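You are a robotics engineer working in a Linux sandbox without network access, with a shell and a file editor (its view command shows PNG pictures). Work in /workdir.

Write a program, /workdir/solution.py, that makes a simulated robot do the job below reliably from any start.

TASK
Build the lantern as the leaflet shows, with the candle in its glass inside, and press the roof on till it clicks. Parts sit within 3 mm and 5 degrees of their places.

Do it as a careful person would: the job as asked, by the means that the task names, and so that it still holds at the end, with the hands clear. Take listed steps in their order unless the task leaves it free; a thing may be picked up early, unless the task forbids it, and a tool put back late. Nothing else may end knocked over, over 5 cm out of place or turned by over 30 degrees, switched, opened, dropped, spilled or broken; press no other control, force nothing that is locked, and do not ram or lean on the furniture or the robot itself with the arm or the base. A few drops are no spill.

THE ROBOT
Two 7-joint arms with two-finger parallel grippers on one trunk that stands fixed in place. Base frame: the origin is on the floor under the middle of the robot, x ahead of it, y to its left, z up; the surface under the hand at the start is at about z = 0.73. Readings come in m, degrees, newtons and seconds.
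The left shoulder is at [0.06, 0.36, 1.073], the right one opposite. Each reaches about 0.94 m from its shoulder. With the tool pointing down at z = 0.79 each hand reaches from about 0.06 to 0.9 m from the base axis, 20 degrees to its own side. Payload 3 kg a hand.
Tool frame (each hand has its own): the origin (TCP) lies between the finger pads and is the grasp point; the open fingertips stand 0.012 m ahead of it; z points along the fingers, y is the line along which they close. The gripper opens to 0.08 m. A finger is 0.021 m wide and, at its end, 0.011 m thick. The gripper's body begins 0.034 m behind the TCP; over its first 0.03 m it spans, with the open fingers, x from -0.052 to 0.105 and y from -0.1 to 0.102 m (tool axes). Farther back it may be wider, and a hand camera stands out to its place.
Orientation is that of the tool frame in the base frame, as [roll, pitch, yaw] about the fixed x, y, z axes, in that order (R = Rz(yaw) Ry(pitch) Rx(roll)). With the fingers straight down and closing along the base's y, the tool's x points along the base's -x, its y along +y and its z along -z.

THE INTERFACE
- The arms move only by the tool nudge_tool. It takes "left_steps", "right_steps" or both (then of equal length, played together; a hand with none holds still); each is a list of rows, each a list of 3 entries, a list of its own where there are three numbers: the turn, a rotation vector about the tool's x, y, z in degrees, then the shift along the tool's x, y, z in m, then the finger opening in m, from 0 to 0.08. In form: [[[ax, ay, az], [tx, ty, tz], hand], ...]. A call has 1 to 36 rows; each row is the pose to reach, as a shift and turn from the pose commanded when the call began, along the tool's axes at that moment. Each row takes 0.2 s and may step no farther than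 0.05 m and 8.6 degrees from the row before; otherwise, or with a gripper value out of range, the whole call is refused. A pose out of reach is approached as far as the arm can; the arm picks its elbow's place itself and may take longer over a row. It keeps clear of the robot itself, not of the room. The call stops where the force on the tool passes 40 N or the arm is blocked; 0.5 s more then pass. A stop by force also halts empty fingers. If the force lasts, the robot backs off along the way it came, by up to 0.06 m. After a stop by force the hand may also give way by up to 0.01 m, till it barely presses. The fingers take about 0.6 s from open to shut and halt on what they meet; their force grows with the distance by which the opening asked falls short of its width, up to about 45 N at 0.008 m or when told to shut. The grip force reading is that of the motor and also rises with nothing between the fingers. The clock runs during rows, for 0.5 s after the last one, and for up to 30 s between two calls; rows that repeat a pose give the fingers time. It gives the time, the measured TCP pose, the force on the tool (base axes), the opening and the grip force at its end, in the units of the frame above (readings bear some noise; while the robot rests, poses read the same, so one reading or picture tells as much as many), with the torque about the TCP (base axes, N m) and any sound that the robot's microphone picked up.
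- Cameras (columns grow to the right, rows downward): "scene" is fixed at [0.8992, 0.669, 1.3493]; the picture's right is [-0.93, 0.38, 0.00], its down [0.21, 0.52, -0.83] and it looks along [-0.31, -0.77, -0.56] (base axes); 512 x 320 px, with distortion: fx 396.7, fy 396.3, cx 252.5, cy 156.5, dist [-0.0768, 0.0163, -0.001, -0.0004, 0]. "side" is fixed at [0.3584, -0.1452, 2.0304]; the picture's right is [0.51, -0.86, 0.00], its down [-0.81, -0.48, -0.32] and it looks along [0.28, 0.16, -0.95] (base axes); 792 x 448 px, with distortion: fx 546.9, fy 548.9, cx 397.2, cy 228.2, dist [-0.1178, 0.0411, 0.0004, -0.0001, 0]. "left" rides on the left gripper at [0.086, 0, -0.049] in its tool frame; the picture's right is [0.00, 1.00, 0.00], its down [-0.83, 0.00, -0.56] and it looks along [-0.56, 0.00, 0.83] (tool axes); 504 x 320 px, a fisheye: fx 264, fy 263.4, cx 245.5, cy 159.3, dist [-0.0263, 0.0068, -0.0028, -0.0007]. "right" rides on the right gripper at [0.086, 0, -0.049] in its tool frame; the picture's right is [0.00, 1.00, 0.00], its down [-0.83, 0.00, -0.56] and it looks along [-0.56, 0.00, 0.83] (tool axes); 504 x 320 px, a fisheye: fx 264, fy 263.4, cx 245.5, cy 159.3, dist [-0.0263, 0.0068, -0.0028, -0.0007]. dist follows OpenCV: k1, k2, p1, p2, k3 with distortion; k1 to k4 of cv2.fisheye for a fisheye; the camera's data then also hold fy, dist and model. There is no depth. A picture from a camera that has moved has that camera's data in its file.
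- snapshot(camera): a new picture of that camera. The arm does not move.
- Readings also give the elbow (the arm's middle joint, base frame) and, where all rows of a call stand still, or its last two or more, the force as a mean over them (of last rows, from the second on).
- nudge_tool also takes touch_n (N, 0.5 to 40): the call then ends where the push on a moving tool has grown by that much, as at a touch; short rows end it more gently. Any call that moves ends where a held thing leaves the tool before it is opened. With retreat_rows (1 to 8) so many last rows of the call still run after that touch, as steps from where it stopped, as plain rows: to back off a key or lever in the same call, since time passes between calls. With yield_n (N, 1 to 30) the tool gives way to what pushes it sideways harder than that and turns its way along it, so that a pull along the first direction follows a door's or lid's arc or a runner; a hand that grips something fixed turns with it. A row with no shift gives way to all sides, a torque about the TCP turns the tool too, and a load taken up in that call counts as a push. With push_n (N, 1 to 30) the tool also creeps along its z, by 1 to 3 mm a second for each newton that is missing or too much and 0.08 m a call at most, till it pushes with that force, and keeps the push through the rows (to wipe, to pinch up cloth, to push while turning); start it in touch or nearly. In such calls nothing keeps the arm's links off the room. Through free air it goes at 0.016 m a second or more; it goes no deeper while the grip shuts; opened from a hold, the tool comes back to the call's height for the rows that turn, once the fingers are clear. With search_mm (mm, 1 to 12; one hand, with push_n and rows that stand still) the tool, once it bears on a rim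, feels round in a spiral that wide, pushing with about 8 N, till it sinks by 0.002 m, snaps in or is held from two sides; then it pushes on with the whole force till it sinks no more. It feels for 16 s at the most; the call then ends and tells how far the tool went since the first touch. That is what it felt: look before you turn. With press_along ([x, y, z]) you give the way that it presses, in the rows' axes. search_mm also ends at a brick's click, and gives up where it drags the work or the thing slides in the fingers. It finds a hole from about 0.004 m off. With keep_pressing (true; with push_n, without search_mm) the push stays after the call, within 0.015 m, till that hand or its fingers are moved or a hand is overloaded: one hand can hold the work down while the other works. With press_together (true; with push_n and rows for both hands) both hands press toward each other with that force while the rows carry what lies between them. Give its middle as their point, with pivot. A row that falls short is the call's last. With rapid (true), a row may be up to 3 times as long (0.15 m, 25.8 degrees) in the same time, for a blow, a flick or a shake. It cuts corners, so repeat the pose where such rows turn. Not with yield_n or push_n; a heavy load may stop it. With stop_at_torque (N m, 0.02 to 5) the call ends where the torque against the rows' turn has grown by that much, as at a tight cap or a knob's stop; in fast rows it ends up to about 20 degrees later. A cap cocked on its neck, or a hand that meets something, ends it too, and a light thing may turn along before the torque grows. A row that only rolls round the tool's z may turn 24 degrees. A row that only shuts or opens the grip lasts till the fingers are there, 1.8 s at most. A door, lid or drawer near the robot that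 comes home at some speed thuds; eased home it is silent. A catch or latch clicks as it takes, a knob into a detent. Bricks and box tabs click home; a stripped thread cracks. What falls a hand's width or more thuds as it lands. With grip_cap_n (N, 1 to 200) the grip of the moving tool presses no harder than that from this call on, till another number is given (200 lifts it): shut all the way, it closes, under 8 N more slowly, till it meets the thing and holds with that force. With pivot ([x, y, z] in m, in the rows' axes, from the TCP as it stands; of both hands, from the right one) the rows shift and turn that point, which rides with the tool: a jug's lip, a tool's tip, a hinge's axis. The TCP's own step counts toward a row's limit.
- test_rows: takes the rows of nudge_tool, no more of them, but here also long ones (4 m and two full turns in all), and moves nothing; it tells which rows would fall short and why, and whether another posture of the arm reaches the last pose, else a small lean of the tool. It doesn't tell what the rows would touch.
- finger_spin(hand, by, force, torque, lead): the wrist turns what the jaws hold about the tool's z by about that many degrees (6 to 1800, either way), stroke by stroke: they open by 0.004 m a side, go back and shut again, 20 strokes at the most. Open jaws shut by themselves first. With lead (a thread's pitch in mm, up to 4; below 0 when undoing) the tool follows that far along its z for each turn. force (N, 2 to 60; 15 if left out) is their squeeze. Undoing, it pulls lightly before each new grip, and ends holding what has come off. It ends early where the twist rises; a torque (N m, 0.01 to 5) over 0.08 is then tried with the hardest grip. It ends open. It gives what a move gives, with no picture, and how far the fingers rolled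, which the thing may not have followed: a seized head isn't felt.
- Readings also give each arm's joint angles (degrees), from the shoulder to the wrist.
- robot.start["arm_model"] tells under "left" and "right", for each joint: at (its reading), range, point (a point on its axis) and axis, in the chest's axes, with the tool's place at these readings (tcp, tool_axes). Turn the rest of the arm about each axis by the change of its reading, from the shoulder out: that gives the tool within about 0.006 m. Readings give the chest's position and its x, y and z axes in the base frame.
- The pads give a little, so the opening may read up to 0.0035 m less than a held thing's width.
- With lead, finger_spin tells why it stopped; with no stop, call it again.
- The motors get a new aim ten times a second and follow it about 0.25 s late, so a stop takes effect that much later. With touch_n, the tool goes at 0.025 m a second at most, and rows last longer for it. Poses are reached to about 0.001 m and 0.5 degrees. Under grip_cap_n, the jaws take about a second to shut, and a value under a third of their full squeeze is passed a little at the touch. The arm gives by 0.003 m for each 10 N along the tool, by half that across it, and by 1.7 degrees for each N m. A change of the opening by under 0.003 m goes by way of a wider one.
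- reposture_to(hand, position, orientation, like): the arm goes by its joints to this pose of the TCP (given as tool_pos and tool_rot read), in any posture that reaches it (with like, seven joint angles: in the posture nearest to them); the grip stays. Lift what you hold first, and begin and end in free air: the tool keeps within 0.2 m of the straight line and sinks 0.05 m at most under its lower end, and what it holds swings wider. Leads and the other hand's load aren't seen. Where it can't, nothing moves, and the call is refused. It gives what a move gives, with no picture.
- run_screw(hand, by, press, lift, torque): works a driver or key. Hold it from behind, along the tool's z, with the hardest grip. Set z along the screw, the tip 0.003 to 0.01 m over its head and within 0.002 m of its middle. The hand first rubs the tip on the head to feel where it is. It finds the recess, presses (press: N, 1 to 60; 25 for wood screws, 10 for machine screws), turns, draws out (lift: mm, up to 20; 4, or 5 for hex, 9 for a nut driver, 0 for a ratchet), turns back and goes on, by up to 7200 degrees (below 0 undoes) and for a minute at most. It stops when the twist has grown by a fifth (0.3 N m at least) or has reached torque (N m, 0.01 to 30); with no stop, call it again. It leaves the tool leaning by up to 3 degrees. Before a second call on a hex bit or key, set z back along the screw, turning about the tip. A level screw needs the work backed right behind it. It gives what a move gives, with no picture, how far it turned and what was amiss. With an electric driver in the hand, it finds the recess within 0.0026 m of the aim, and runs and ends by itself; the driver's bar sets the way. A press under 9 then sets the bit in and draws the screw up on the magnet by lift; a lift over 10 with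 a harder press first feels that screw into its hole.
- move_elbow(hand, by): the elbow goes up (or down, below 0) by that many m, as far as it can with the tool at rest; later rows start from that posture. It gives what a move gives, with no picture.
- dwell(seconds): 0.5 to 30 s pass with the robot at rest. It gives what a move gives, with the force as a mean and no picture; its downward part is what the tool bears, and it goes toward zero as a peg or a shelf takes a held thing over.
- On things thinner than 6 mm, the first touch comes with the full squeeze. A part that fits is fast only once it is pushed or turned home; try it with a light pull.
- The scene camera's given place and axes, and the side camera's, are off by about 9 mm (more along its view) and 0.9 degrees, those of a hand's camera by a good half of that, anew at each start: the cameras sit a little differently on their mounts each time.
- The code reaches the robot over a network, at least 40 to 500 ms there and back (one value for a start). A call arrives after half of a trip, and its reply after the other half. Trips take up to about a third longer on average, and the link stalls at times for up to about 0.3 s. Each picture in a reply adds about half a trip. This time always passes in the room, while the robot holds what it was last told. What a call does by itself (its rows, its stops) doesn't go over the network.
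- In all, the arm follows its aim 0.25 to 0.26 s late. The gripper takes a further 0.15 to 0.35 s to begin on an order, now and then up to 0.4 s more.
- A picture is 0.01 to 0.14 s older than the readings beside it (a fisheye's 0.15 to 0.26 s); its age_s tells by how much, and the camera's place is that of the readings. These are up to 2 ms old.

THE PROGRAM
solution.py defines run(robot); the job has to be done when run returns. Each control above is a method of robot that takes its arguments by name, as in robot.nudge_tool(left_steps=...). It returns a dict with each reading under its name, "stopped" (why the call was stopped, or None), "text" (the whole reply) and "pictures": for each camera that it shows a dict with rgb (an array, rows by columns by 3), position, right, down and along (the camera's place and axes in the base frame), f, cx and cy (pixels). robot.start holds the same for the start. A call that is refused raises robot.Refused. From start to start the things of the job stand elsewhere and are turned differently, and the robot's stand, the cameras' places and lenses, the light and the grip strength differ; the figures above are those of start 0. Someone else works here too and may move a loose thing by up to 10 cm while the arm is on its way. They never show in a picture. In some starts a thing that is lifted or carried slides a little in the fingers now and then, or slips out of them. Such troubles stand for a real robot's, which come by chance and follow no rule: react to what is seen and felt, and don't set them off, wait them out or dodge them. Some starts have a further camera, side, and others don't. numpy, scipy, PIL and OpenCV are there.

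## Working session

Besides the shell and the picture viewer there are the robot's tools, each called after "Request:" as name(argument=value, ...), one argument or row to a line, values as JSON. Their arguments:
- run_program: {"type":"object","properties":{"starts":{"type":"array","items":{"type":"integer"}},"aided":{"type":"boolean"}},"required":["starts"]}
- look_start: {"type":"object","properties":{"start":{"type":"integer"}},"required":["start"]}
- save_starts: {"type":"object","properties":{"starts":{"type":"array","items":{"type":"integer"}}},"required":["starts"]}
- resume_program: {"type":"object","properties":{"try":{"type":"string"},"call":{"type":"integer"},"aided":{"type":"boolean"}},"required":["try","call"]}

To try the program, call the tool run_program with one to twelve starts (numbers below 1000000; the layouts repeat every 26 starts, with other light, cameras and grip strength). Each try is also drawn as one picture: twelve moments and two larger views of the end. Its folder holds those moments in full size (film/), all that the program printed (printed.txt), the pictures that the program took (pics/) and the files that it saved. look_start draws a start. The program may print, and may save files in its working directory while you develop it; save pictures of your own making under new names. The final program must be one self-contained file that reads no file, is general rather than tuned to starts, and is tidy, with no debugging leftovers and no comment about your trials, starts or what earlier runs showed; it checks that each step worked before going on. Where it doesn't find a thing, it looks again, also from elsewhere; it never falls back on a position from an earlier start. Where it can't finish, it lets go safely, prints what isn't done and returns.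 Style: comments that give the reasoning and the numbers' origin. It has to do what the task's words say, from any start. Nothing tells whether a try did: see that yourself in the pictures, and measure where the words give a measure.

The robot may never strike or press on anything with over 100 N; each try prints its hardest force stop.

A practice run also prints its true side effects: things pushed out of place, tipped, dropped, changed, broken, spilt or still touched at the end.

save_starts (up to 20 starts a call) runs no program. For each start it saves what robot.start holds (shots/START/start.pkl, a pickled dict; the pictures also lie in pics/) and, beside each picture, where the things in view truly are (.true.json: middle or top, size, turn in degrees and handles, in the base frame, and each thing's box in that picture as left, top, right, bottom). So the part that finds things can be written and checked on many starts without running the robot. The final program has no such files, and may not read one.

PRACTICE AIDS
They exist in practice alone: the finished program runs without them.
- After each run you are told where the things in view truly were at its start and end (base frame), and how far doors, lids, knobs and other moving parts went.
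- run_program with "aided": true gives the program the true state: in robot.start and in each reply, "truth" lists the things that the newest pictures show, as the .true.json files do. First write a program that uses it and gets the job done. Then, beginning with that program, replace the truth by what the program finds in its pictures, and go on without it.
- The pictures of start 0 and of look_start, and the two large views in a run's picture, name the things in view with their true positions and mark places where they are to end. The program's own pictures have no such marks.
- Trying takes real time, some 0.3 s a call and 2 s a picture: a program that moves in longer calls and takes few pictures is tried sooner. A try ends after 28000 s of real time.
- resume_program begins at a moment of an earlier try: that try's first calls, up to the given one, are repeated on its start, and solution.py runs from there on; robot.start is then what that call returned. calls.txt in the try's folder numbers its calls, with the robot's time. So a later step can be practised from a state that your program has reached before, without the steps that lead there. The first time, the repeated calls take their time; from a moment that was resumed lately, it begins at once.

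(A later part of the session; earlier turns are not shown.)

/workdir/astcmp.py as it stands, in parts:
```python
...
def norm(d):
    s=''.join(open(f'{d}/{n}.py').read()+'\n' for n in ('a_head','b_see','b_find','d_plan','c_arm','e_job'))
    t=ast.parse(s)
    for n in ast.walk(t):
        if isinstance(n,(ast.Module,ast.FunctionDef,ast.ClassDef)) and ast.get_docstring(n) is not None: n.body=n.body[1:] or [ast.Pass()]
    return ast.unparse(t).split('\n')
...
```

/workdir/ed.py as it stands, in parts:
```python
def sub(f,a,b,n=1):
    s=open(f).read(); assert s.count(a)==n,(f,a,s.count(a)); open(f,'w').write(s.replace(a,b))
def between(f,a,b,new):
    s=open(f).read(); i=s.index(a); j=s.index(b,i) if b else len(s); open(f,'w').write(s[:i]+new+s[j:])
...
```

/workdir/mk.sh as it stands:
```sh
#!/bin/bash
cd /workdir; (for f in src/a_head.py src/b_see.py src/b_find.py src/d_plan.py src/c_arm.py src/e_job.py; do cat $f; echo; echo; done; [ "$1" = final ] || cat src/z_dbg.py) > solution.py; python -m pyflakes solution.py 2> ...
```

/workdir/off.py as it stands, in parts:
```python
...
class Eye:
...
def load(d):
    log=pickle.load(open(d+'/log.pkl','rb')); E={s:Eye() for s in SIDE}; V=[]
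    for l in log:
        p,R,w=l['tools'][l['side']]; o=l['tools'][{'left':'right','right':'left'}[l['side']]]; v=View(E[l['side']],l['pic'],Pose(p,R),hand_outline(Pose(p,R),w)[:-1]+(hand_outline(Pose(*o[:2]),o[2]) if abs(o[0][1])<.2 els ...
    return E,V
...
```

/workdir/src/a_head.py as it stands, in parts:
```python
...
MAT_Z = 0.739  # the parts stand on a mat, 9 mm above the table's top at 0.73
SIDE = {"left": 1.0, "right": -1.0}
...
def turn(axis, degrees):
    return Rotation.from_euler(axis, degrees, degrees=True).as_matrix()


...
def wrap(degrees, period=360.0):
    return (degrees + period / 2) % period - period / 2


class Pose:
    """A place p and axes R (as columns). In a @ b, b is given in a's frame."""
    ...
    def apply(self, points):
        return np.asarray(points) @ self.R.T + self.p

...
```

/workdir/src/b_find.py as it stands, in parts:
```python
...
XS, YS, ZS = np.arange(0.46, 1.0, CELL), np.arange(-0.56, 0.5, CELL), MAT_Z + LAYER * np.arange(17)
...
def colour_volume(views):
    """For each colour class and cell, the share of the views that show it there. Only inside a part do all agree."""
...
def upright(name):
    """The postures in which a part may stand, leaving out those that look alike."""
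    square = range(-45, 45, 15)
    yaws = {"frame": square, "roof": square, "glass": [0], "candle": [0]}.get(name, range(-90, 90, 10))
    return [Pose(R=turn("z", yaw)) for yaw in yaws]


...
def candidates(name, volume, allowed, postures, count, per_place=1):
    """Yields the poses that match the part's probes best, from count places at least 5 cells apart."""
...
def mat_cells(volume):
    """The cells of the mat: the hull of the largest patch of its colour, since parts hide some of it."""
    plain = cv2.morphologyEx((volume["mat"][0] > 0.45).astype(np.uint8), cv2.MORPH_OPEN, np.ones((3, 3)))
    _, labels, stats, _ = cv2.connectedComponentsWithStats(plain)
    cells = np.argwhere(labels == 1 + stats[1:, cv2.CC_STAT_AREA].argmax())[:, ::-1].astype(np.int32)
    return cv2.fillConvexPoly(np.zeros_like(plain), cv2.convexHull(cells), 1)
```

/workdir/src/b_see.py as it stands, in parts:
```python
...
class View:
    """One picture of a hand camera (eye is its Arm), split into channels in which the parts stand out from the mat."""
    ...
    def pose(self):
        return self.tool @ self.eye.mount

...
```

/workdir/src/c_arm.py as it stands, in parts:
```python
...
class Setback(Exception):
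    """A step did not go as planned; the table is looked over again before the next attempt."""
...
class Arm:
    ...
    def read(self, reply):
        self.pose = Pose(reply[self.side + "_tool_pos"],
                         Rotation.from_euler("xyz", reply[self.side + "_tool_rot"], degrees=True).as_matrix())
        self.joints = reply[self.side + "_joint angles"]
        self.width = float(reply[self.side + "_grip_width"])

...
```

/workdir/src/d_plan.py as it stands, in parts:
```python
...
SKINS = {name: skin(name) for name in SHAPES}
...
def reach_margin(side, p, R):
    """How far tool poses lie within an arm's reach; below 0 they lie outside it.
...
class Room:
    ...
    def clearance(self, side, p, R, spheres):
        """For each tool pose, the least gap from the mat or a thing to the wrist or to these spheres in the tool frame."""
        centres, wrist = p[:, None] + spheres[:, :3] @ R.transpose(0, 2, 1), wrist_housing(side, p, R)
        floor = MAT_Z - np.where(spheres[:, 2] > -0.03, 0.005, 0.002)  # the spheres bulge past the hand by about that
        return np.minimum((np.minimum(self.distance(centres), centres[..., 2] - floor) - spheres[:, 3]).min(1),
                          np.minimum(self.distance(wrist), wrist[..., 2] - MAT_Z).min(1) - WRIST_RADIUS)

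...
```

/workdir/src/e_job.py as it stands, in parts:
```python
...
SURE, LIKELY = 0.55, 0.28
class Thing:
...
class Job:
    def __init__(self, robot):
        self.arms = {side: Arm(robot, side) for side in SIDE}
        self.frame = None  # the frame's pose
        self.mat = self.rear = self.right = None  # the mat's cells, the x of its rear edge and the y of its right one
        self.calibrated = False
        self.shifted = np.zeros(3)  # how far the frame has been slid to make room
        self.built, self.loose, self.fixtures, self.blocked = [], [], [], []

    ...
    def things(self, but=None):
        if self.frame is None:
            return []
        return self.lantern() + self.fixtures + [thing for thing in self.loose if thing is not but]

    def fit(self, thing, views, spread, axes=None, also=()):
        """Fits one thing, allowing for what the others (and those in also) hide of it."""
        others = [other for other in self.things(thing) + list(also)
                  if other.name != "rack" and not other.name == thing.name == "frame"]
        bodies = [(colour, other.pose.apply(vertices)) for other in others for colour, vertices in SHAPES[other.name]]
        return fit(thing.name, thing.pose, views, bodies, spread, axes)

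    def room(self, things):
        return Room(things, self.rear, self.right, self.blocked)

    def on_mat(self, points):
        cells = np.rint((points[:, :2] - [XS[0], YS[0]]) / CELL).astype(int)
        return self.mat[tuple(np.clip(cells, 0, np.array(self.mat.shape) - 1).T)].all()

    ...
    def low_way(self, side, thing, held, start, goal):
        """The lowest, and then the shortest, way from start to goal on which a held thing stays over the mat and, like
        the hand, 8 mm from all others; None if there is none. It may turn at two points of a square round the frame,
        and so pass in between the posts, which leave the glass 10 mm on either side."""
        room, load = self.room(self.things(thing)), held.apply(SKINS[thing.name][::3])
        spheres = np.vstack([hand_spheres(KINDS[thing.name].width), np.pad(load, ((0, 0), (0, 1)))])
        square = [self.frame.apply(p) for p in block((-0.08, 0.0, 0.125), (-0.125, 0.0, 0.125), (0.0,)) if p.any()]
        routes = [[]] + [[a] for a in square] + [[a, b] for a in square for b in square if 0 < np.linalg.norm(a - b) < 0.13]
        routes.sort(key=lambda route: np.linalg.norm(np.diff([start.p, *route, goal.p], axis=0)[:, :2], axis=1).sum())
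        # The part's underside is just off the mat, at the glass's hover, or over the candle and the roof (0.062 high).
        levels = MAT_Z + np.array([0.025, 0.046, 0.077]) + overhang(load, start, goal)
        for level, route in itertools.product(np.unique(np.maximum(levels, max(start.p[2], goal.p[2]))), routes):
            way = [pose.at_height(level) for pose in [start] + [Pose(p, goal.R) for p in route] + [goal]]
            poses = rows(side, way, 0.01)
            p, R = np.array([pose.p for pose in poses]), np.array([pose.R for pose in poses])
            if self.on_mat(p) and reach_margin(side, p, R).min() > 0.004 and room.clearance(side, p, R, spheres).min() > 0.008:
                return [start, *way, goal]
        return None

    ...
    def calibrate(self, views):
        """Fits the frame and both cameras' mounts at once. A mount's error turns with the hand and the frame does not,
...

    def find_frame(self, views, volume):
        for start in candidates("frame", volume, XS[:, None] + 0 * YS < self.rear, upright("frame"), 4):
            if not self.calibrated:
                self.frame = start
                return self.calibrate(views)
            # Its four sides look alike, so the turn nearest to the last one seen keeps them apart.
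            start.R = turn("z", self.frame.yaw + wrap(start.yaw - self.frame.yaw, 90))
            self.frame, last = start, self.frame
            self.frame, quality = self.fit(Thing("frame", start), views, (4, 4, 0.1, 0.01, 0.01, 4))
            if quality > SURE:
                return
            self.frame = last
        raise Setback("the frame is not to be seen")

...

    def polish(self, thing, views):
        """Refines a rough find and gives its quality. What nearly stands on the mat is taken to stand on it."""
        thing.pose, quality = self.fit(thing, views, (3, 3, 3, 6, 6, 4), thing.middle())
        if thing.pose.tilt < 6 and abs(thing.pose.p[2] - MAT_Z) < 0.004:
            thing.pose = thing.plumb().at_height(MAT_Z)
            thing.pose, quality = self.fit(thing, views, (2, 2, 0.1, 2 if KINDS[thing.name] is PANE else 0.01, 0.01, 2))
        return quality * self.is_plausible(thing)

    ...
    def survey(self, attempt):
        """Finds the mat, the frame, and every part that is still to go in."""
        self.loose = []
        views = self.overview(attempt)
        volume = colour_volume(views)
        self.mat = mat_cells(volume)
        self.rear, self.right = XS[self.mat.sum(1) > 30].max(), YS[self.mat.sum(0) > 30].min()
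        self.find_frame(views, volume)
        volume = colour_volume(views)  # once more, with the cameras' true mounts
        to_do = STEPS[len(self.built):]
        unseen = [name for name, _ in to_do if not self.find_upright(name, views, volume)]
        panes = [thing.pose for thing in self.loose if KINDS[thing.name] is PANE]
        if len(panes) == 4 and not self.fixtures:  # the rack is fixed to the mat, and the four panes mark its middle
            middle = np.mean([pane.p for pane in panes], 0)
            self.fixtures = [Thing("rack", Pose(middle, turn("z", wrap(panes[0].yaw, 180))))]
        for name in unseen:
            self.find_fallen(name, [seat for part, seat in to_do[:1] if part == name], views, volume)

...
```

Request:
resume_program(
  try="033_start66",
  call=398,
  aided=true,
)

```text
start 66: the program ran to its end; ended at 889 s after 177 calls; force stops 0; side effects: none; picture: runs/034_start66/film.png
truly, at the start (base frame, m): amber votive glass middle [0.613, -0.382, 0.759], turned 53.0 degrees; striped votive candle middle [0.841, -0.229, 0.77], turned 109.0 degrees; lantern pane middle [0.715, 0.217, 0.783], turned 0.0 degrees; lantern pane middle [0.715, 0.117, 0.783], turned 0.0 degrees; lantern pane middle [0.715, 0.167, 0.783], turned 0.0 degrees; lantern pane middle [0.715, 0.067, 0.783], turned 0.0 degrees; lantern roof middle [0.802, -0.344, 0.77], turned -147.0 degrees; lantern frame middle [0.68, -0.07, 0.79], turned -90.0 degrees; lantern board middle [0.735, -0.07, 0.743], turned -90.0 degrees
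truly, at the end (base frame, m): amber votive glass middle [0.68, -0.069, 0.771], turned 49.0 degrees; striped votive candle middle [0.68, -0.07, 0.787], turned 109.0 degrees; lantern pane middle [0.641, -0.07, 0.795], turned -90.0 degrees; lantern pane middle [0.681, -0.108, 0.795], turned 0.0 degrees; lantern pane middle [0.719, -0.07, 0.795], turned -90.0 degrees; lantern pane middle [0.68, -0.031, 0.795], turned 0.0 degrees; lantern roof middle [0.68, -0.07, 0.865], turned 0.0 degrees; lantern frame middle [0.68, -0.07, 0.79], turned -90.0 degrees
  @ 26 Looking again: the frame is not to be seen
  unwind 42 left [ -2.  -3.   0. 156.   0.  27.   0.] [  8.  -3.  -9. 156.  -1.  27.  -1.] [460. 370. 880.]
  > 74 set_aside roof[740.6,-157.4,789.2]y-27.5t137.9 right s7.5 pick y41 l36 put y135 [712.6,-202.4,777.3]y-135.0t50.0
  unwind 103 right [  0.  -3.   0. 156.   0.  27.  -6.] [ -2.  -3.   0. 156.   0.  27.  -2.] [ 460. -370.  880.]
The lantern is built and its roof has clicked on.
t 889.1 cpu 220
```

```bash
cd /workdir && grep -n "fit frame\|SETBACK\|==\|fit roof" runs/034_start66/trace.txt | cut -c1-220 | head -90
```

```text
2:== let_go 0
3:== survey 0 0
30:   fit frame 8 (4, 4, 0.1, 0.01, 0.01, 4) [742.0,-155.0,739.0]y30.0t0.0 -> [739.7,-149.6,739.0]y27.0t0.0 q0.18 err [ 59.7 -79.6   0. ] 1.8s
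31:   fit frame 8 (4, 4, 0.1, 0.01, 0.01, 4) [721.0,-134.0,739.0]y30.0t0.0 -> [726.7,-132.7,739.0]y34.1t0.0 q0.15 err [ 46.7 -62.7   0. ] 2.0s
32:   fit frame 8 (4, 4, 0.1, 0.01, 0.01, 4) [763.0,-194.0,739.0]y30.0t0.0 -> [763.1,-194.6,739.0]y32.2t0.0 q0.16 err [  83.1 -124.6    0. ] 2.0s
33:   fit frame 8 (4, 4, 0.1, 0.01, 0.01, 4) [742.0,-128.0,739.0]y15.0t0.0 -> [741.0,-136.7,739.0]y9.9t0.0 q0.21 err [ 61.  -66.7   0. ] 1.8s
34:SETBACK the frame is not to be seen
35:== let_go 606.6
36:== survey 606.6 1
64:   fit frame 8 (4, 4, 0.1, 0.01, 0.01, 4) [676.0,-68.0,739.0]y0.0t0.0 -> [680.1,-69.8,739.0]y-0.0t0.0 q0.83 err [ 0.1  0.2 -0. ] 2.2s
65:   fit roof 8 (4, 4, 4, 6, 6, 6) [754.0,-158.0,739.0]y-15.0t0.0 -> [751.4,-154.8,737.2]y-14.1t3.9 q0.13 err [-6.7 17.3  2.2] 1.4s
66:   fit roof 8 (4, 4, 4, 6, 6, 6) [763.0,-188.0,739.0]y-45.0t0.0 -> [770.8,-185.9,742.8]y-52.8t2.3 q0.17 err [ 15.7 -14.8   7.8] 1.4s
67:   fit roof 8 (4, 4, 4, 6, 6, 6) [745.0,-140.0,739.0]y15.0t0.0 -> [740.5,-146.0,737.7]y22.5t8.0 q0.17 err [-18.4  22.8   2.4] 0.9s
68:   fit roof 8 (4, 4, 4, 6, 6, 6) [460.0,-182.0,739.0]y-15.0t0.0 -> [459.8,-177.8,739.1]y-10.9t1.9 q0.06 err [-297.2   -5.4    4.1] 0.9s
69:   fit roof 8 (4, 4, 4, 6, 6, 6) [772.0,-167.0,739.0]y-30.0t0.0 -> [774.3,-164.8,741.6]y-27.4t6.2 q0.11 err [15.1  8.2  6.4] 0.8s
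70:   fit roof 8 (4, 4, 4, 6, 6, 6) [736.0,-158.0,739.0]y-30.0t0.0 -> [741.9,-158.0,740.0]y-32.8t4.8 q0.14 err [-12.1  15.6   4.9] 1.1s
71:   fit roof 8 (4, 4, 4, 6, 6, 6) [541.0,-500.0,739.0]y-45.0t0.0 -> [542.3,-499.0,738.4]y-44.7t1.6 q0.04 err [-212.9 -326.6    3.4] 1.0s
72:   fit roof 8 (4, 4, 4, 6, 6, 6) [502.0,-485.0,739.0]y0.0t0.0 -> [498.8,-487.9,739.8]y0.7t2.8 q0.42 err [-258.3 -316.9    4.8] 1.0s
73:   fit roof 8 (3, 3, 3, 6, 6, 4) [498.8,-487.9,739.8]y0.7t2.8 -> [498.8,-488.7,740.1]y0.7t2.7 q0.42 err [-258.4 -317.5    5. ] 1.0s
74:   fit roof 8 (2, 2, 0.1, 0.01, 0.01, 2) [496.5,-490.1,739.0]y0.7t0.0 -> [498.3,-490.1,739.0]y0.7t0.0 q0.40 err [-257.7 -318.1    4. ] 1.0s
75:   fit roof 8 (6, 6, 8, 12, 12, 12) [680.1,-69.8,834.0]y-0.0t0.0 -> [680.0,-62.0,823.9]y4.5t5.1 q0.10 err [-74.  111.8  88.8] 1.2s
76:   fit roof 8 (4, 4, 4, 8, 8, 8) [680.0,-62.0,823.9]y4.5t5.1 -> [672.6,-69.9,825.9]y1.9t11.0 q0.12 err [-84.1 108.   90.3] 1.2s
77:   fit roof 8 (6, 6, 8, 12, 12, 12) [680.1,-69.8,846.0]y-0.0t0.0 -> [678.6,-69.9,826.7]y1.0t2.1 q0.09 err [-76.3 102.1  91.7] 1.2s
78:   fit roof 8 (4, 4, 4, 8, 8, 8) [678.6,-69.9,826.7]y1.0t2.1 -> [679.5,-69.7,824.8]y1.5t1.3 q0.10 err [-76.1 101.7  89.8] 1.0s
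79:   fit roof 8 (6, 6, 8, 12, 12, 12) [754.0,-158.0,739.0]y-15.0t0.0 -> [742.2,-158.2,736.5]y-8.4t5.6 q0.14 err [-13.3  16.8   1.4] 0.7s
80:   fit roof 8 (4, 4, 4, 8, 8, 8) [742.2,-158.2,736.5]y-8.4t5.6 -> [739.3,-152.2,736.3]y4.0t2.5 q0.17 err [-18.   20.2   1.2] 0.7s
81:   fit roof 8 (6, 6, 8, 12, 12, 12) [673.0,-65.0,739.0]y0.0t0.0 -> [672.8,-62.9,735.4]y0.5t1.8 q0.39 err [-83.6 108.1   0.4] 0.8s
82:   fit roof 8 (4, 4, 4, 8, 8, 8) [672.8,-62.9,735.4]y0.5t1.8 -> [673.4,-61.7,735.3]y-0.6t3.0 q0.39 err [-82.6 108.7   0.2] 0.8s
83:   fit roof 8 (6, 6, 8, 12, 12, 12) [763.0,-188.0,739.0]y-45.0t0.0 -> [770.1,-183.3,752.4]y-52.8t15.2 q0.17 err [  8.6 -17.3  16.4] 1.2s
84:   fit roof 8 (4, 4, 4, 8, 8, 8) [770.1,-183.3,752.4]y-52.8t15.2 -> [770.1,-184.7,756.0]y-53.2t18.0 q0.19 err [  9.3 -21.   19.4] 0.8s
85:   fit roof 8 (6, 6, 8, 12, 12, 12) [741.9,-155.0,798.9]y-136.7t158.5 -> [740.7,-157.4,789.0]y-116.8t137.9 q0.80 err [-0.2  0.4 -0. ] 0.7s
86:   fit roof 8 (4, 4, 4, 8, 8, 8) [740.7,-157.4,789.0]y-116.8t137.9 -> [740.7,-157.4,789.0]y-116.8t137.9 q0.80 err [-0.2  0.3 -0. ] 0.7s
87:   fit roof 8 (6, 6, 8, 12, 12, 12) [741.3,-153.8,788.8]y30.9t137.5 -> [740.7,-157.4,789.0]y63.1t137.9 q0.80 err [-0.3  0.3 -0. ] 0.7s
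88:   fit roof 8 (4, 4, 4, 8, 8, 8) [740.7,-157.4,789.0]y63.1t137.9 -> [740.7,-157.4,789.0]y63.2t137.9 q0.80 err [-0.2  0.3 -0. ] 0.8s
89:   fit roof 8 (6, 6, 8, 12, 12, 12) [737.0,-150.3,789.6]y-36.1t137.0 -> [740.6,-157.4,789.0]y-26.8t137.9 q0.80 err [-0.3  0.3  0. ] 0.8s
90:   fit roof 8 (4, 4, 4, 8, 8, 8) [740.6,-157.4,789.0]y-26.8t137.9 -> [740.7,-157.4,789.0]y-26.8t137.9 q0.80 err [-0.2  0.3 -0. ] 0.9s
91:   fit roof 8 (6, 6, 8, 12, 12, 12) [776.3,-141.9,800.6]y85.7t129.9 -> [766.8,-138.6,798.1]y100.7t134.4 q0.15 err [-5.1 17.9 10.4] 0.8s
92:   fit roof 8 (4, 4, 4, 8, 8, 8) [766.8,-138.6,798.1]y100.7t134.4 -> [765.3,-137.8,798.8]y103.7t134.5 q0.16 err [-6.1 18.2 11.1] 0.9s
93:   fit roof 8 (6, 6, 8, 12, 12, 12) [779.2,-151.6,798.0]y-98.7t133.2 -> [777.6,-147.0,795.0]y-83.0t136.4 q0.13 err [ 4.7 12.   6.5] 0.8s
94:   fit roof 8 (4, 4, 4, 8, 8, 8) [777.6,-147.0,795.0]y-83.0t136.4 -> [778.7,-144.0,793.8]y-68.0t135.2 q0.16 err [ 7.  12.8  5.8] 0.9s
95:   fit roof 8 (6, 6, 8, 12, 12, 12) [555.8,-497.0,790.9]y-90.0t90.0 -> [549.5,-496.3,792.1]y-89.2t92.9 q0.24 err [-237.4 -325.2   24.5] 0.8s
96:   fit roof 8 (4, 4, 4, 8, 8, 8) [549.5,-496.3,792.1]y-89.2t92.9 -> [548.9,-496.6,792.0]y-89.8t92.8 q0.28 err [-238.  -325.2   24.5] 0.9s
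97:   fit roof 8 (6, 6, 8, 12, 12, 12) [549.2,-490.0,800.4]y4.7t95.9 -> [548.1,-486.6,798.4]y12.2t92.6 q0.28 err [-238.8 -314.9   31. ] 1.0s
98:   fit roof 8 (4, 4, 4, 8, 8, 8) [548.1,-486.6,798.4]y12.2t92.6 -> [548.0,-486.0,798.2]y10.8t92.5 q0.29 err [-238.9 -314.4   30.8] 1.1s
99:   fit roof 8 (6, 6, 8, 12, 12, 12) [552.7,-485.4,798.9]y-96.7t88.9 -> [548.4,-484.2,798.9]y-102.2t92.1 q0.32 err [-238.6 -312.5   31.7] 1.1s
100:   fit roof 8 (4, 4, 4, 8, 8, 8) [548.4,-484.2,798.9]y-102.2t92.1 -> [548.0,-483.6,798.8]y-102.6t92.5 q0.33 err [-239.  -312.    31.4] 1.0s
101:   fit roof 8 (6, 6, 8, 12, 12, 12) [539.8,-491.8,796.4]y10.7t113.4 -> [534.5,-491.9,794.6]y27.3t107.7 q0.52 err [-250.9 -323.1   19.1] 1.1s
102:   fit roof 8 (4, 4, 4, 8, 8, 8) [534.5,-491.9,794.6]y27.3t107.7 -> [534.2,-491.9,794.7]y27.8t107.9 q0.53 err [-251.1 -323.2   19.1] 1.0s
103:   fit roof 8 (6, 6, 8, 12, 12, 12) [539.9,-490.2,803.9]y-64.3t80.0 -> [539.9,-489.4,803.0]y-71.9t83.7 q0.33 err [-246.9 -316.    40.3] 1.1s
104:   fit roof 8 (4, 4, 4, 8, 8, 8) [539.9,-489.4,803.0]y-71.9t83.7 -> [539.6,-489.2,802.9]y-72.3t83.7 q0.34 err [-247.2 -315.7   40.3] 1.0s
105:   fit roof 8 (6, 6, 8, 12, 12, 12) [734.8,-155.5,800.0]y-161.9t130.9 -> [740.6,-157.4,789.0]y153.4t137.8 q0.79 err [-0.2  0.3  0. ] 1.0s
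106:   fit roof 8 (4, 4, 4, 8, 8, 8) [740.6,-157.4,789.0]y153.4t137.8 -> [740.7,-157.4,789.0]y153.2t137.9 q0.80 err [-0.2  0.3 -0. ] 1.0s
107:   fit roof 8 (6, 6, 8, 12, 12, 12) [746.6,-153.6,789.8]y141.8t46.2 -> [747.6,-158.8,794.8]y143.3t39.2 q0.11 err [11.1 13.9 52.8] 1.0s
108:   fit roof 8 (4, 4, 4, 8, 8, 8) [747.6,-158.8,794.8]y143.3t39.2 -> [747.6,-159.4,796.5]y139.8t39.8 q0.13 err [11.4 11.1 54.3] 1.0s
109:   fit roof 8 (6, 6, 8, 12, 12, 12) [748.0,-153.3,767.1]y141.6t34.2 -> [751.0,-155.6,746.2]y131.1t28.9 q0.21 err [1.7 3.  7.4] 0.9s
110:   fit roof 8 (4, 4, 4, 8, 8, 8) [751.0,-155.6,746.2]y131.1t28.9 -> [751.5,-154.1,740.9]y130.0t31.8 q0.22 err [0.1 2.2 1.3] 0.9s
111:   fit roof 8 (6, 6, 8, 12, 12, 12) [734.7,-141.8,799.7]y-48.5t62.7 -> [744.2,-155.0,808.6]y-53.3t50.2 q0.15 err [10.6  8.8 62.4] 0.9s
112:   fit roof 8 (4, 4, 4, 8, 8, 8) [744.2,-155.0,808.6]y-53.3t50.2 -> [746.0,-155.6,812.3]y-51.6t60.4 q0.15 err [15.   6.4 61.6] 1.0s
113:   fit roof 8 (6, 6, 8, 12, 12, 12) [747.8,-156.4,771.1]y131.9t29.7 -> [752.8,-175.6,778.8]y119.9t7.4 q0.17 err [-4.3  0.3 43.5] 0.9s
114:   fit roof 8 (4, 4, 4, 8, 8, 8) [752.8,-175.6,778.8]y119.9t7.4 -> [753.6,-171.0,773.1]y124.4t10.2 q0.30 err [-7.8  0.2 37.6] 0.9s
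115:   fit roof 8 (6, 6, 8, 12, 12, 12) [503.8,-509.6,809.2]y128.2t98.9 -> [507.4,-513.6,813.9]y136.8t106.8 q0.08 err [-220.7 -331.5   38.9] 1.0s
116:   fit roof 8 (4, 4, 4, 8, 8, 8) [507.4,-513.6,813.9]y136.8t106.8 -> [508.3,-514.5,815.7]y140.1t111.0 q0.12 err [-221.1 -331.1   38.6] 0.9s
117:   fit roof 8 (6, 6, 8, 12, 12, 12) [509.2,-511.6,807.8]y42.8t104.9 -> [509.2,-511.4,811.9]y45.9t115.6 q0.13 err [-220.6 -329.8   32.5] 1.0s
118:   fit roof 8 (4, 4, 4, 8, 8, 8) [509.2,-511.4,811.9]y45.9t115.6 -> [509.3,-511.2,812.7]y45.4t117.3 q0.15 err [-220.8 -329.8   32.5] 0.9s
119:   fit roof 8 (6, 6, 8, 12, 12, 12) [510.6,-487.2,792.4]y-8.8t116.9 -> [510.7,-488.6,795.9]y-19.0t122.1 q0.30 err [-219.3 -319.6   13.5] 0.8s
120:   fit roof 8 (4, 4, 4, 8, 8, 8) [510.7,-488.6,795.9]y-19.0t122.1 -> [510.6,-488.6,795.9]y-22.0t121.9 q0.31 err [-219.4 -320.    13.5] 0.9s
121:   fit roof 8 (6, 6, 8, 12, 12, 12) [504.2,-519.3,799.1]y-71.7t103.6 -> [507.8,-522.5,801.3]y-58.5t111.9 q0.12 err [-221.2 -340.6   23.7] 1.1s
122:   fit roof 8 (4, 4, 4, 8, 8, 8) [507.8,-522.5,801.3]y-58.5t111.9 -> [507.8,-522.5,801.9]y-58.8t113.1 q0.14 err [-221.5 -340.7   23.8] 1.2s
123:   fit roof 8 (6, 6, 8, 12, 12, 12) [503.3,-484.1,811.0]y53.3t100.9 -> [508.2,-474.8,807.5]y31.3t98.3 q0.18 err [-219.4 -314.6   37. ] 0.9s
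124:   fit roof 8 (4, 4, 4, 8, 8, 8) [508.2,-474.8,807.5]y31.3t98.3 -> [508.6,-474.1,807.3]y29.9t98.2 q0.19 err [-219.5 -314.8   36.9] 0.7s
145:   fit roof 12 (3, 3, 3, 6, 6, 4) [740.7,-157.4,789.0]y-26.8t137.9 -> [740.6,-157.4,789.2]y-27.5t137.9 q0.78 err [-0.4  0.3  0.2] 1.5s
146:   fit roof 12 (3, 3, 3, 6, 6, 4) [740.7,-157.4,789.0]y-116.8t137.9 -> [740.6,-157.4,789.2]y-117.5t137.9 q0.78 err [-0.4  0.3  0.2] 1.4s
147:   fit roof 12 (3, 3, 3, 6, 6, 4) [740.7,-157.4,789.0]y63.2t137.9 -> [740.6,-157.4,789.2]y62.5t137.9 q0.78 err [-0.4  0.3  0.2] 1.4s
148:== add_part 704.8 roof 
149:== set_aside 704.8 roof[740.6,-157.4,789.2]y-27.5t137.9 right s7.5 pick y41 l36 put y135 [712.6,-202.4,777.3]y-135.0t50.0
158:   fit roof 1 (2, 2, 0.5, 0.5, 0.5, 2) [740.6,-157.4,789.2]y-27.5t137.9 -> [740.6,-157.0,789.1]y-27.5t137.9 q0.56 err [-0.4  0.7  0.1] 0.1s
159:== grip 744.0  roof  
170:== release 763.5 
173:== survey 767.1 0
207:   fit frame 8 (4, 4, 0.1, 0.01, 0.01, 4) [676.0,-74.0,739.0]y-0.0t0.0 -> [680.1,-69.8,739.0]y0.0t0.0 q0.91 err [ 0.1  0.2 -0. ] 1.1s
208:   fit roof 8 (4, 4, 4, 6, 6, 6) [694.0,-215.0,739.0]y-45.0t0.0 -> [698.9,-215.1,738.9]y-44.8t0.3 q0.89 err [-0.2 -0.1 -0.1] 0.7s
209:   fit roof 8 (3, 3, 3, 6, 6, 4) [698.9,-215.1,738.9]y-44.8t0.3 -> [699.0,-215.1,738.9]y-44.7t0.3 q0.89 err [-0.2 -0.1 -0.1] 0.7s
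210:   fit roof 8 (2, 2, 0.1, 0.01, 0.01, 2) [698.6,-215.1,739.0]y-44.7t0.0 -> [699.0,-215.1,739.0]y-44.8t0.0 q0.90 err [-0.  -0.1 -0. ] 0.7s
211:== insert 817.7 roof[699.0,-215.1,739.0]y-44.8t0.0 right s14.6 pick y-45 l0 put y0 [680.1,-69.8,834.0]y0.0t0.0 
218:   fit roof 1 (3, 3, 0.1, 0.01, 0.01, 3) [699.0,-215.1,739.0]y-44.8t0.0 -> [698.8,-215.3,739.0]y-44.8t0.0 q0.90 err [-0.2 -0.3 -0. ] 0.1s
219:== grip 832.5  roof  
229:== line_up 846.7  roof  right s14.6 pick y-45 l0 put y0 [680.1,-69.8,834.0]y0.0t0.0 
242:   fit roof 2 (0.5, 0.4, 5, 0.3, 3, 3) [679.2,-69.7,870.2]y-0.1t0.2 -> [679.3,-69.7,870.5]y-0.5t0.2 q0.80 err [0.3 0.4 0.5] 0.2s
243:   fit roof 2 (3, 0.5, 8, 0.4, 6, 3) [679.2,-69.7,870.2]y-0.1t0.2 -> [679.3,-69.7,870.5]y-0.5t0.2 q0.81 err [0.3 0.4 0.5] 0.2s
244:   fit roof 2 (1.5, 0.5, 2, 0.4, 2, 3) [679.3,-69.7,870.5]y-0.5t0.2 -> [679.3,-69.7,870.5]y-0.5t0.2 q0.81 err [0.3 0.4 0.5] 0.2s
```

View /workdir/runs/034_start66/film.png

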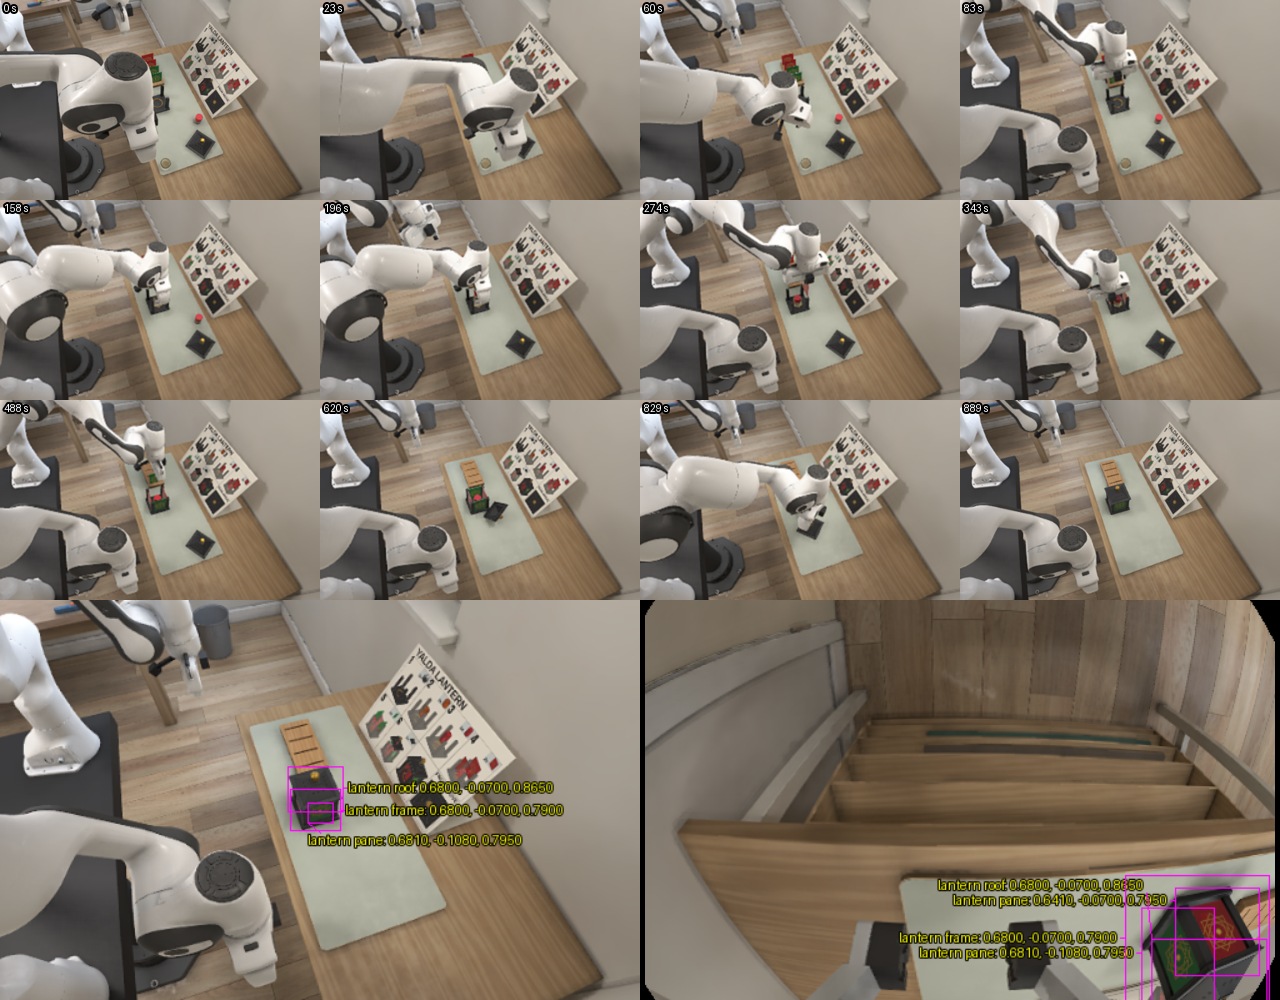

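```bash
cd /workdir && cat off.py t9.py | head -120; grep -ho "\(glass\|candle\|roof\)\[[-0-9,]*\]" runs/03*/trace.txt runs/02*/trace.txt | sed 's/[][]/ /g;s/,/ /g' | awk '$4>700' | sort -k2 -n | uniq | head -12
```

```text
import os; os.environ['OMP_NUM_THREADS']='1'; os.environ['OPENBLAS_NUM_THREADS']='1'
exec(open('src/a_head.py').read()+open('src/b_see.py').read()+open('src/b_find.py').read()+open('src/d_plan.py').read())
import pickle,glob,sys,time
from sheet import sheet
np.set_printoptions(suppress=True,linewidth=200,precision=2)
class Eye:
    def __init__(s): s.mount=MOUNT; s.cast=None
def load(d):
    log=pickle.load(open(d+'/log.pkl','rb')); E={s:Eye() for s in SIDE}; V=[]
    for l in log:
        p,R,w=l['tools'][l['side']]; o=l['tools'][{'left':'right','right':'left'}[l['side']]]; v=View(E[l['side']],l['pic'],Pose(p,R),hand_outline(Pose(p,R),w)[:-1]+(hand_outline(Pose(*o[:2]),o[2]) if abs(o[0][1])<.2 else [])); v.tag=l['tag']; v.truth=l.get('truth'); v.side=l['side']; v.tools=l['tools']; V.append(v)
    return E,V
def tp(t): return Pose([t['centre'][0],t['centre'][1],t['centre'][2]-t['size'][2]/2],turn('z',t['yaw']))
def truth(v,n): return [tp(t) for t in v.truth if t['name'].endswith(n)]
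def bodies(*L): return [(c,p.apply(b)) for n,p in L for c,b in SHAPES[n]]
def draw(v,L,others=[],sc=3,box=None,fingers=False):
    im=cv2.resize(v.lens['rgb'][:,:,::-1],None,fx=sc,fy=sc,interpolation=cv2.INTER_CUBIC)
    U=[]
    for n,p in L:
        for c,P,N in contour(n,p,v,others):
            u,w,_=v.pixels(P-v.pose.p); U+=list(zip(u,w))
            for a,b in zip(u,w): cv2.circle(im,(int(((a+.5)*sc-.5)*16),int(((b+.5)*sc-.5)*16)),16,(255,255,0),-1,shift=4)
    if fingers:
        for f in v.hands:
            u,w,_=v.pixels(outline(f,v.pose.p)[0]-v.pose.p); cv2.polylines(im,[(np.c_[u,w]*sc).astype(np.int32)],True,(255,0,255),1)
    if box:
        c=np.mean(U,0) if U else (250,160); x=int(np.clip(c[0]-box/2,0,504-box))*sc; y=int(np.clip(c[1]-box/2,0,320-box))*sc; im=im[y:y+box*sc,x:x+box*sc].copy()
    return im
def calib(E,V,F):
    return fit('frame',F,[v for v in V if v.tag=='calib'],[],(8,8,.1,.01,.01,5),eyes=list(E.values()))
def mstr(e):
    d=MOUNT.inverse()@e.mount; return f"{d.p*1e3} {Rotation.from_matrix(d.R).as_rotvec(degrees=True)}"
def calib(E,V,F):
    return fit('frame',F,[v for v in V if v.tag in('calib','survey')],[],(8,8,.1,.01,.01,5),eyes=list(E.values()))
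def loadc(d):
    E,V=load(d); m,G=pickle.load(open(d+'/cal.pkl','rb'))
    for s in E: E[s].mount=Pose(**m[s])
    return E,V,Pose(**G)
def tag(V,t): return [v for v in V if v.tag==t]
def nearest(L,p): return min(L,key=lambda q:np.linalg.norm(q.p-p))
exec(open('off.py').read()+open('src/c_arm.py').read()+open('src/e_job.py').read())
import json
class Mock(Job):
    def __init__(s,start,rng):
        T={}
        for f in glob.glob(f'shots/{start}/pics/*.true.json'):
            j=json.load(open(f)); j=j if isinstance(j,list) else j.get('things',j)
            for t in j: T[t['name'].split()[-1]]=t
        F=Pose([*T['frame']['centre'][:2],MAT_Z]); s.frame=F; s.shifted=np.zeros(3); s.built=[]; s.blocked=[]; s.out=[]; s.rear=F.p[0]+.21; s.right=F.p[1]-.35
        s.loose=[Thing(n,Pose([*T[n]['centre'][:2],MAT_Z],turn('z',T[n]['yaw']*(n=='roof')))) for n in('glass','candle','roof')]
        s.loose+=[Thing('red' if k>1 else 'green',Pose(F.p+[.035,.137+.05*k,0])) for k in range(4)]
        X,Y=XS[:,None]-F.p[0],YS-F.p[1]
        s.mat=((abs(X-.055)<.155)&(abs(Y)<.35)).astype(np.uint8); s.fixtures=[Thing('rack',F@Pose([.035,.212,0]))]; s.arms=dict(left=0,right=0)
        if rng:
            th=s.loose[rng.integers(3)]; others=s.things(th)
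            while 1:
                a=rng.uniform(0,7); q=Pose(th.pose.p+rng.uniform(.04,.1)*np.array([np.cos(a),np.sin(a),0]),th.pose.R); pts=q.apply(SKINS[th.name]); l=pts-F.p
                if s.room(others).distance(pts).min()>.012 and abs(q.p[0]-F.p[0]-.055)<.14 and abs(q.p[1]-F.p[1])<.33 and not((abs(l[:,0]-.035)<.06)&(abs(l[:,1]-.215)<.113)).any() and np.linalg.norm(q.p-F.p)>.07: break
            th.pose=q; s.out.append(f"[{th.name}{(q.p[:2]-F.p[:2]).round(2)}]")
    def d(s,th,P):
        sp=hand_spheres(KINDS[th.name].opening); c=(s.room(s.things(th)).distance(P.pick.apply(sp[:,:3]))-sp[:,3]).min()
        return f"{th.name[:2]}:{P.side[0]}{P.score:.0f}/l{180-P.pick.tilt:.0f}c{min(c*1e3,99):.0f}"
    def low(s,th,P,goal):
        if th.name not in ROUND: return
        held=P.grip.inverse(); st=Pose(.022*way_up(P.pick))@P.pick; hang=overhang(held.apply(SKINS[th.name]),st,goal); w=s.low_way(P.side,th,held,st,goal)
        s.out.append((f"{th.name[0].upper()}{(w[1].p[2]-hang-MAT_Z)*1e3:.0f}v{len(w)-4}" if w else th.name[0].upper()+'high')+f"{P.side[0]}{hand_yaw(goal.R):.0f}")
    def set_aside(s,th,P): s.out.append(s.d(th,P)+'>'+str((P.target.p[:2]-s.frame.p[:2]).round(2))); s.low(th,P,(P.target@P.grip).raised(.025)); th.pose=P.target
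    def insert(s,th,P,seat):
        if P.score<6: s.out.append(s.d(th,P))
        s.low(th,P,(P.target@P.grip).at_height(MAT_Z+KINDS[th.name].hover+P.grip.p[2]))
        s.loose.remove(th); s.depth+=[round(P.grip.p[2]*1e3)] if KINDS[th.name] is PANE else []
    def slide_frame(s,P):
        if P is NO_PLAN: return False
        shift=P.target.p; s.out.append('slide'+str((shift[:2]*1e3).round())); s.frame=Pose(shift)@s.frame; s.shifted=s.shifted+shift; return True
    def confirm(s,*a): pass
    def go(s):
        s.depth=[]
        for st in STEPS[:2]:
            try: s.add_part(*st)
            except Setback as e: s.out.append('FAIL '+str(e)); break
            s.built.append(st)
for k in eval(sys.argv[1]):
    t0=time.time(); m=Mock(k%26,np.random.default_rng(k) if k>25 else None); m.go()
    if len(m.out)>(k>25) or len(sys.argv)>2: print(k,k%26,' '.join(m.out),round(time.time()-t0),flush=True)
glass 467 77 898 
glass 540 14 894 
glass 559 -111 932 
glass 559 -111 933 
glass 560 -111 895 
glass 566 9 901 
glass 587 -28 894 
glass 588 -148 759 
glass 588 -28 869 
glass 588 -30 794 
glass 589 -148 781 
glass 589 -29 759 
```

```bash
cd /workdir && cat > t20.py <<'EOF'
exec(open('off.py').read())
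import multiprocessing as mp
def f(d):
    try:
        log=pickle.load(open(d+'/log.pkl','rb'))[:8]; E={s:Eye() for s in SIDE}; V=[]
        for l in log:
            p,R,w=l['tools'][l['side']]; V.append(View(E[l['side']],l['pic'],Pose(p,R),[]))
        mat=mat_cells(colour_volume(V)); x=XS[mat.sum(1)>30]; y=YS[mat.sum(0)>30]
        m,G=pickle.load(open(d+'/cal.pkl','rb'))
        return d, np.round((np.array([x[0],x[-1],y[0],y[-1]])-G['p'][[0,0,1,1]])*1e3), np.round(G['p'][:2]*1e3)
    except Exception as e: return d, repr(e)
with mp.Pool(4) as P:
    for r in P.imap(f, sorted(glob.glob('runs/03[0-3]_*'))): print(*r)
EOF
python t20.py; nproc
```

```text
runs/030_start1 [-100.  266. -353.  352.] [731.  30.]
runs/030_start10 [ -97.  215. -351.  354.] [680. -20.]
runs/030_start17 [-100.  203. -351.  348.] [680. -20.]
runs/030_start22 [-100.  212. -346.  347.] [680.  80.]
runs/030_start3 [-100.  209. -354.  348.] [680. -20.]
runs/030_start33 [ -97.  212. -350.  343.] [680.  30.]
runs/031_start34 [-106.  209. -348.  351.] [680. -20.]
runs/031_start35 [ -99.  210. -362.  343.] [682. -66.]
runs/031_start37 [-103.  209. -354.  351.] [680. -20.]
runs/031_start42 [ -97.  206. -348.  345.] [680. -20.]
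runs/031_start44 [-102.  207. -352.  347.] [781.  80.]
runs/031_start45 [ -98.  211. -352.  350.] [729. -70.]
runs/031_start47 [-102.  207. -347.  346.] [730.  30.]
runs/031_start49 [ -97.  206. -351.  345.] [680. -20.]
runs/031_start50 [-103.  206. -346.  350.] [680. -70.]
runs/031_start52 [-100.  209. -348.  351.] [680. -20.]
runs/031_start54 [-100.  215. -351.  345.] [680. -20.]
runs/031_start58 [-100.  209. -349.  350.] [680. -70.]
runs/032_start24 [-104.  205. -350.  343.] [681. -69.]
runs/032_start34 [-106.  209. -348.  351.] [680. -20.]
runs/032_start35 [ -97.  212. -358.  347.] [680. -70.]
runs/032_start49 [ -97.  206. -351.  345.] [680. -20.]
runs/032_start53 [ -97.  215. -353.  349.] [731.  30.]
runs/032_start61 [-100.  209. -343.  344.] [680. -70.]
runs/032_start75 [-106.  203. -351.  348.] [680. -20.]
runs/032_start76 [ -93.  216. -345.  351.] [679. -71.]
runs/033_start56 [-105.  207. -349.  356.] [730. -70.]
runs/033_start57 [-105.  207. -360.  345.] [679. -20.]
runs/033_start60 [-103.  215. -348.  351.] [680. -20.]
runs/033_start64 [-100.  206. -348.  348.] [680. -20.]
runs/033_start65 [-100.  218. -344.  340.] [680.  30.]
runs/033_start66 [-100.  218. -346.  353.] [680. -70.]
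runs/033_start67 [ -97.  212. -355.  347.] [680. -70.]
runs/033_start70 [-103.  206. -346.  344.] [779.  80.]
runs/033_start71 [ -99.  210. -347.  352.] [730. -69.]
runs/033_start72 [-100.  206. -351.  342.] [680. -20.]
runs/033_start73 [-105.  207. -353.  355.] [730.  30.]
runs/033_start77 [-105.  210. -347.  355.] [679.  30.]
2
```

```bash
cd /workdir && python - <<'EOF'
from ed import *
sub(J,'''        self.mat = self.rear = self.right = None  # the mat's cells, the x of its rear edge and the y of its right one
''','''        self.mat = self.front = self.rear = self.right = None  # the mat's cells, and the x, x and y of these edges
''')
between(J,'    def find_frame(self','    def polish(','''    def on_table(self, x):
        """The table ends within 4 cm of the mat's front edge. Behind the mat is the leaflet, with pictures of the parts."""
        return (self.front - 0.04 < x) & (x < self.rear + 0.02)

    def find_frame(self, views, volume):
        last, starts = self.frame, list(candidates("frame", volume, self.on_table(XS[:, None] + 0 * YS), upright("frame"), 4))
        if not self.calibrated:
            self.frame = starts[0]
            return self.calibrate(views)
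        for start in [last] + starts:
            # Its four sides look alike, so the turn nearest to the last one seen keeps them apart.
            self.frame = Pose(start.p, turn("z", last.yaw + wrap(start.yaw - last.yaw, 90)))
            self.frame, quality = self.fit(Thing("frame", self.frame), views, (4, 4, 0.1, 0.01, 0.01, 4))
            if quality > SURE:
                return None
        self.frame = last
        raise Setback("the frame is not to be seen")

    def unclaimed(self, name, frame_gap):
        """The cells in which to search: on the table, away from the frame, and not on a like part."""
        allowed = self.on_table(XS[:, None] + 0 * YS)
        for other in self.things():
            gap = frame_gap if other.name == "frame" else 0.02 * (other.name == name)
            allowed &= np.hypot(XS[:, None] - other.pose.p[0], YS - other.pose.p[1]) >= gap
        return allowed

    def is_plausible(self, thing):
        """Whether a fit can be a part that is still missing: on the table, not sunk into it, and not found already."""
        middle = thing.middle().p
        return (self.on_table(middle[0]) and thing.pose.apply(SKINS[thing.name])[:, 2].min() > MAT_Z - 0.015
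                and all(other.name != thing.name or np.linalg.norm(other.middle().p - middle) > 0.008
                        for other in self.things()))

''')
sub(J,'''        self.rear, self.right = XS[self.mat.sum(1) > 30].max(), YS[self.mat.sum(0) > 30].min()
''','''        self.front, self.rear = XS[self.mat.sum(1) > 30][[0, -1]]
        self.right = YS[self.mat.sum(0) > 30][0]
''')
EOF
sed -n 176,212p src/e_job.py; cat ed.py; ./mk.sh; mkdir -p old/src_035; cp src/* old/src_035/
```

```text
    def on_table(self, x):
        """The table ends within 4 cm of the mat's front edge. Behind the mat is the leaflet, with pictures of the parts."""
        return (self.front - 0.04 < x) & (x < self.rear + 0.02)

    def find_frame(self, views, volume):
        last, starts = self.frame, list(candidates("frame", volume, self.on_table(XS[:, None] + 0 * YS), upright("frame"), 4))
        if not self.calibrated:
            self.frame = starts[0]
            return self.calibrate(views)
        for start in [last] + starts:
            # Its four sides look alike, so the turn nearest to the last one seen keeps them apart.
            self.frame = Pose(start.p, turn("z", last.yaw + wrap(start.yaw - last.yaw, 90)))
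            self.frame, quality = self.fit(Thing("frame", self.frame), views, (4, 4, 0.1, 0.01, 0.01, 4))
            if quality > SURE:
                return None
        self.frame = last
        raise Setback("the frame is not to be seen")

    def unclaimed(self, name, frame_gap):
        """The cells in which to search: on the table, away from the frame, and not on a like part."""
        allowed = self.on_table(XS[:, None] + 0 * YS)
        for other in self.things():
            gap = frame_gap if other.name == "frame" else 0.02 * (other.name == name)
            allowed &= np.hypot(XS[:, None] - other.pose.p[0], YS - other.pose.p[1]) >= gap
        return allowed

    def is_plausible(self, thing):
        """Whether a fit can be a part that is still missing: on the table, not sunk into it, and not found already."""
        middle = thing.middle().p
        return (self.on_table(middle[0]) and thing.pose.apply(SKINS[thing.name])[:, 2].min() > MAT_Z - 0.015
                and all(other.name != thing.name or np.linalg.norm(other.middle().p - middle) > 0.008
                        for other in self.things()))

    def polish(self, thing, views):
        """Refines a rough find and gives its quality. What nearly stands on the mat is taken to stand on it."""
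        thing.pose, quality = self.fit(thing, views, (3, 3, 3, 6, 6, 4), thing.middle())
        if thing.pose.tilt < 6 and abs(thing.pose.p[2] - MAT_Z) < 0.004:
def sub(f,a,b,n=1):
    s=open(f).read(); assert s.count(a)==n,(f,a,s.count(a)); open(f,'w').write(s.replace(a,b))
def between(f,a,b,new):
    s=open(f).read(); i=s.index(a); j=s.index(b,i) if b else len(s); open(f,'w').write(s[:i]+new+s[j:])
H,S,F,P,A,J=[f'src/{n}.py' for n in ('a_head','b_see','b_find','d_plan','c_arm','e_job')]
1424 solution.py
```

```bash
cd /workdir && python - <<'EOF'
from ed import *
between(J,'    def find_frame(self','    def unclaimed(','''    def find_frame(self, views, volume):
        starts = list(candidates("frame", volume, self.on_table(XS[:, None] + 0 * YS), upright("frame"), 4))
        if not self.calibrated:
            self.frame = starts[0]
            self.calibrate(views)
            return
        last = self.frame
        for start in [last] + starts:
            # Its four sides look alike, so the turn nearest to the last one seen keeps them apart.
            self.frame = Pose(start.p, turn("z", last.yaw + wrap(start.yaw - last.yaw, 90)))
            self.frame, quality = self.fit(Thing("frame", self.frame), views, (4, 4, 0.1, 0.01, 0.01, 4))
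            if quality > SURE:
                return
        self.frame = last
        raise Setback("the frame is not to be seen")

''')
EOF
cat > lint.py <<'EOF'
import ast, re, collections
s=open('solution.py').read(); t=ast.parse(s)
defs=set()
for n in ast.walk(t):
    if isinstance(n,(ast.FunctionDef,ast.ClassDef)): defs.add(n.name)
    if isinstance(n,ast.Name) and isinstance(n.ctx,ast.Store): defs.add(n.id)
    if isinstance(n,ast.Attribute) and isinstance(n.ctx,ast.Store): defs.add(n.attr)
    if isinstance(n,ast.alias): defs.add(n.asname or n.name)
used={n.id for n in ast.walk(t) if isinstance(n,ast.Name) and isinstance(n.ctx,ast.Load)}|{n.attr for n in ast.walk(t) if isinstance(n,ast.Attribute) and isinstance(n.ctx,ast.Load)}
print('unused', defs-used)
for f in ast.walk(t):
    if isinstance(f,ast.FunctionDef):
        L={n.id for n in ast.walk(f) if isinstance(n,ast.Name) and isinstance(n.ctx,ast.Load)}
        S={n.id for n in ast.walk(f) if isinstance(n,ast.Name) and isinstance(n.ctx,ast.Store)}|{a.arg for a in f.args.args}
        u=S-L-{'_','self'}
        if u: print(f.name,u)
print([(i+1,len(l)) for i,l in enumerate(s.split('\n')) if len(l)>124], repr(s[-30:]))
EOF
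./mk.sh final; python lint.py
```

```text
1362 solution.py
unused {'__init__', '__matmul__', '_'}
candidates {'score'}
[(881, 127)] ' its roof has clicked on.")\n\n\n'
```

```bash
cd /workdir && sed -n 881p solution.py; cat > mk.sh <<'EOF'
#!/bin/bash
cd /workdir; (cat src/a_head.py; for f in src/b_see.py src/b_find.py src/d_plan.py src/c_arm.py src/e_job.py; do echo; echo; cat $f; done; [ "$1" = final ] || { echo; echo; cat src/z_dbg.py; }) > solution.py; mkdir -p /tmp/imp; (cd /tmp/imp; python -c "import runpy;runpy.run_path(\"/workdir/solution.py\")"); wc -l solution.py
EOF
python - <<'EOF'
from ed import *
sub(J,'''            if self.on_mat(p) and reach_margin(side, p, R).min() > 0.004 and room.clearance(side, p, R, spheres).min() > 0.008:
''','''            if (self.on_mat(p) and reach_margin(side, p, R).min() > 0.004
                    and room.clearance(side, p, R, spheres).min() > 0.008):
''')
EOF
./mk.sh final; python lint.py; cp src/* old/src_035/
```

```text
            if self.on_mat(p) and reach_margin(side, p, R).min() > 0.004 and room.clearance(side, p, R, spheres).min() > 0.008:
1361 solution.py
unused {'__init__', '__matmul__', '_'}
candidates {'score'}
[] 'nd its roof has clicked on.")\n'
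```

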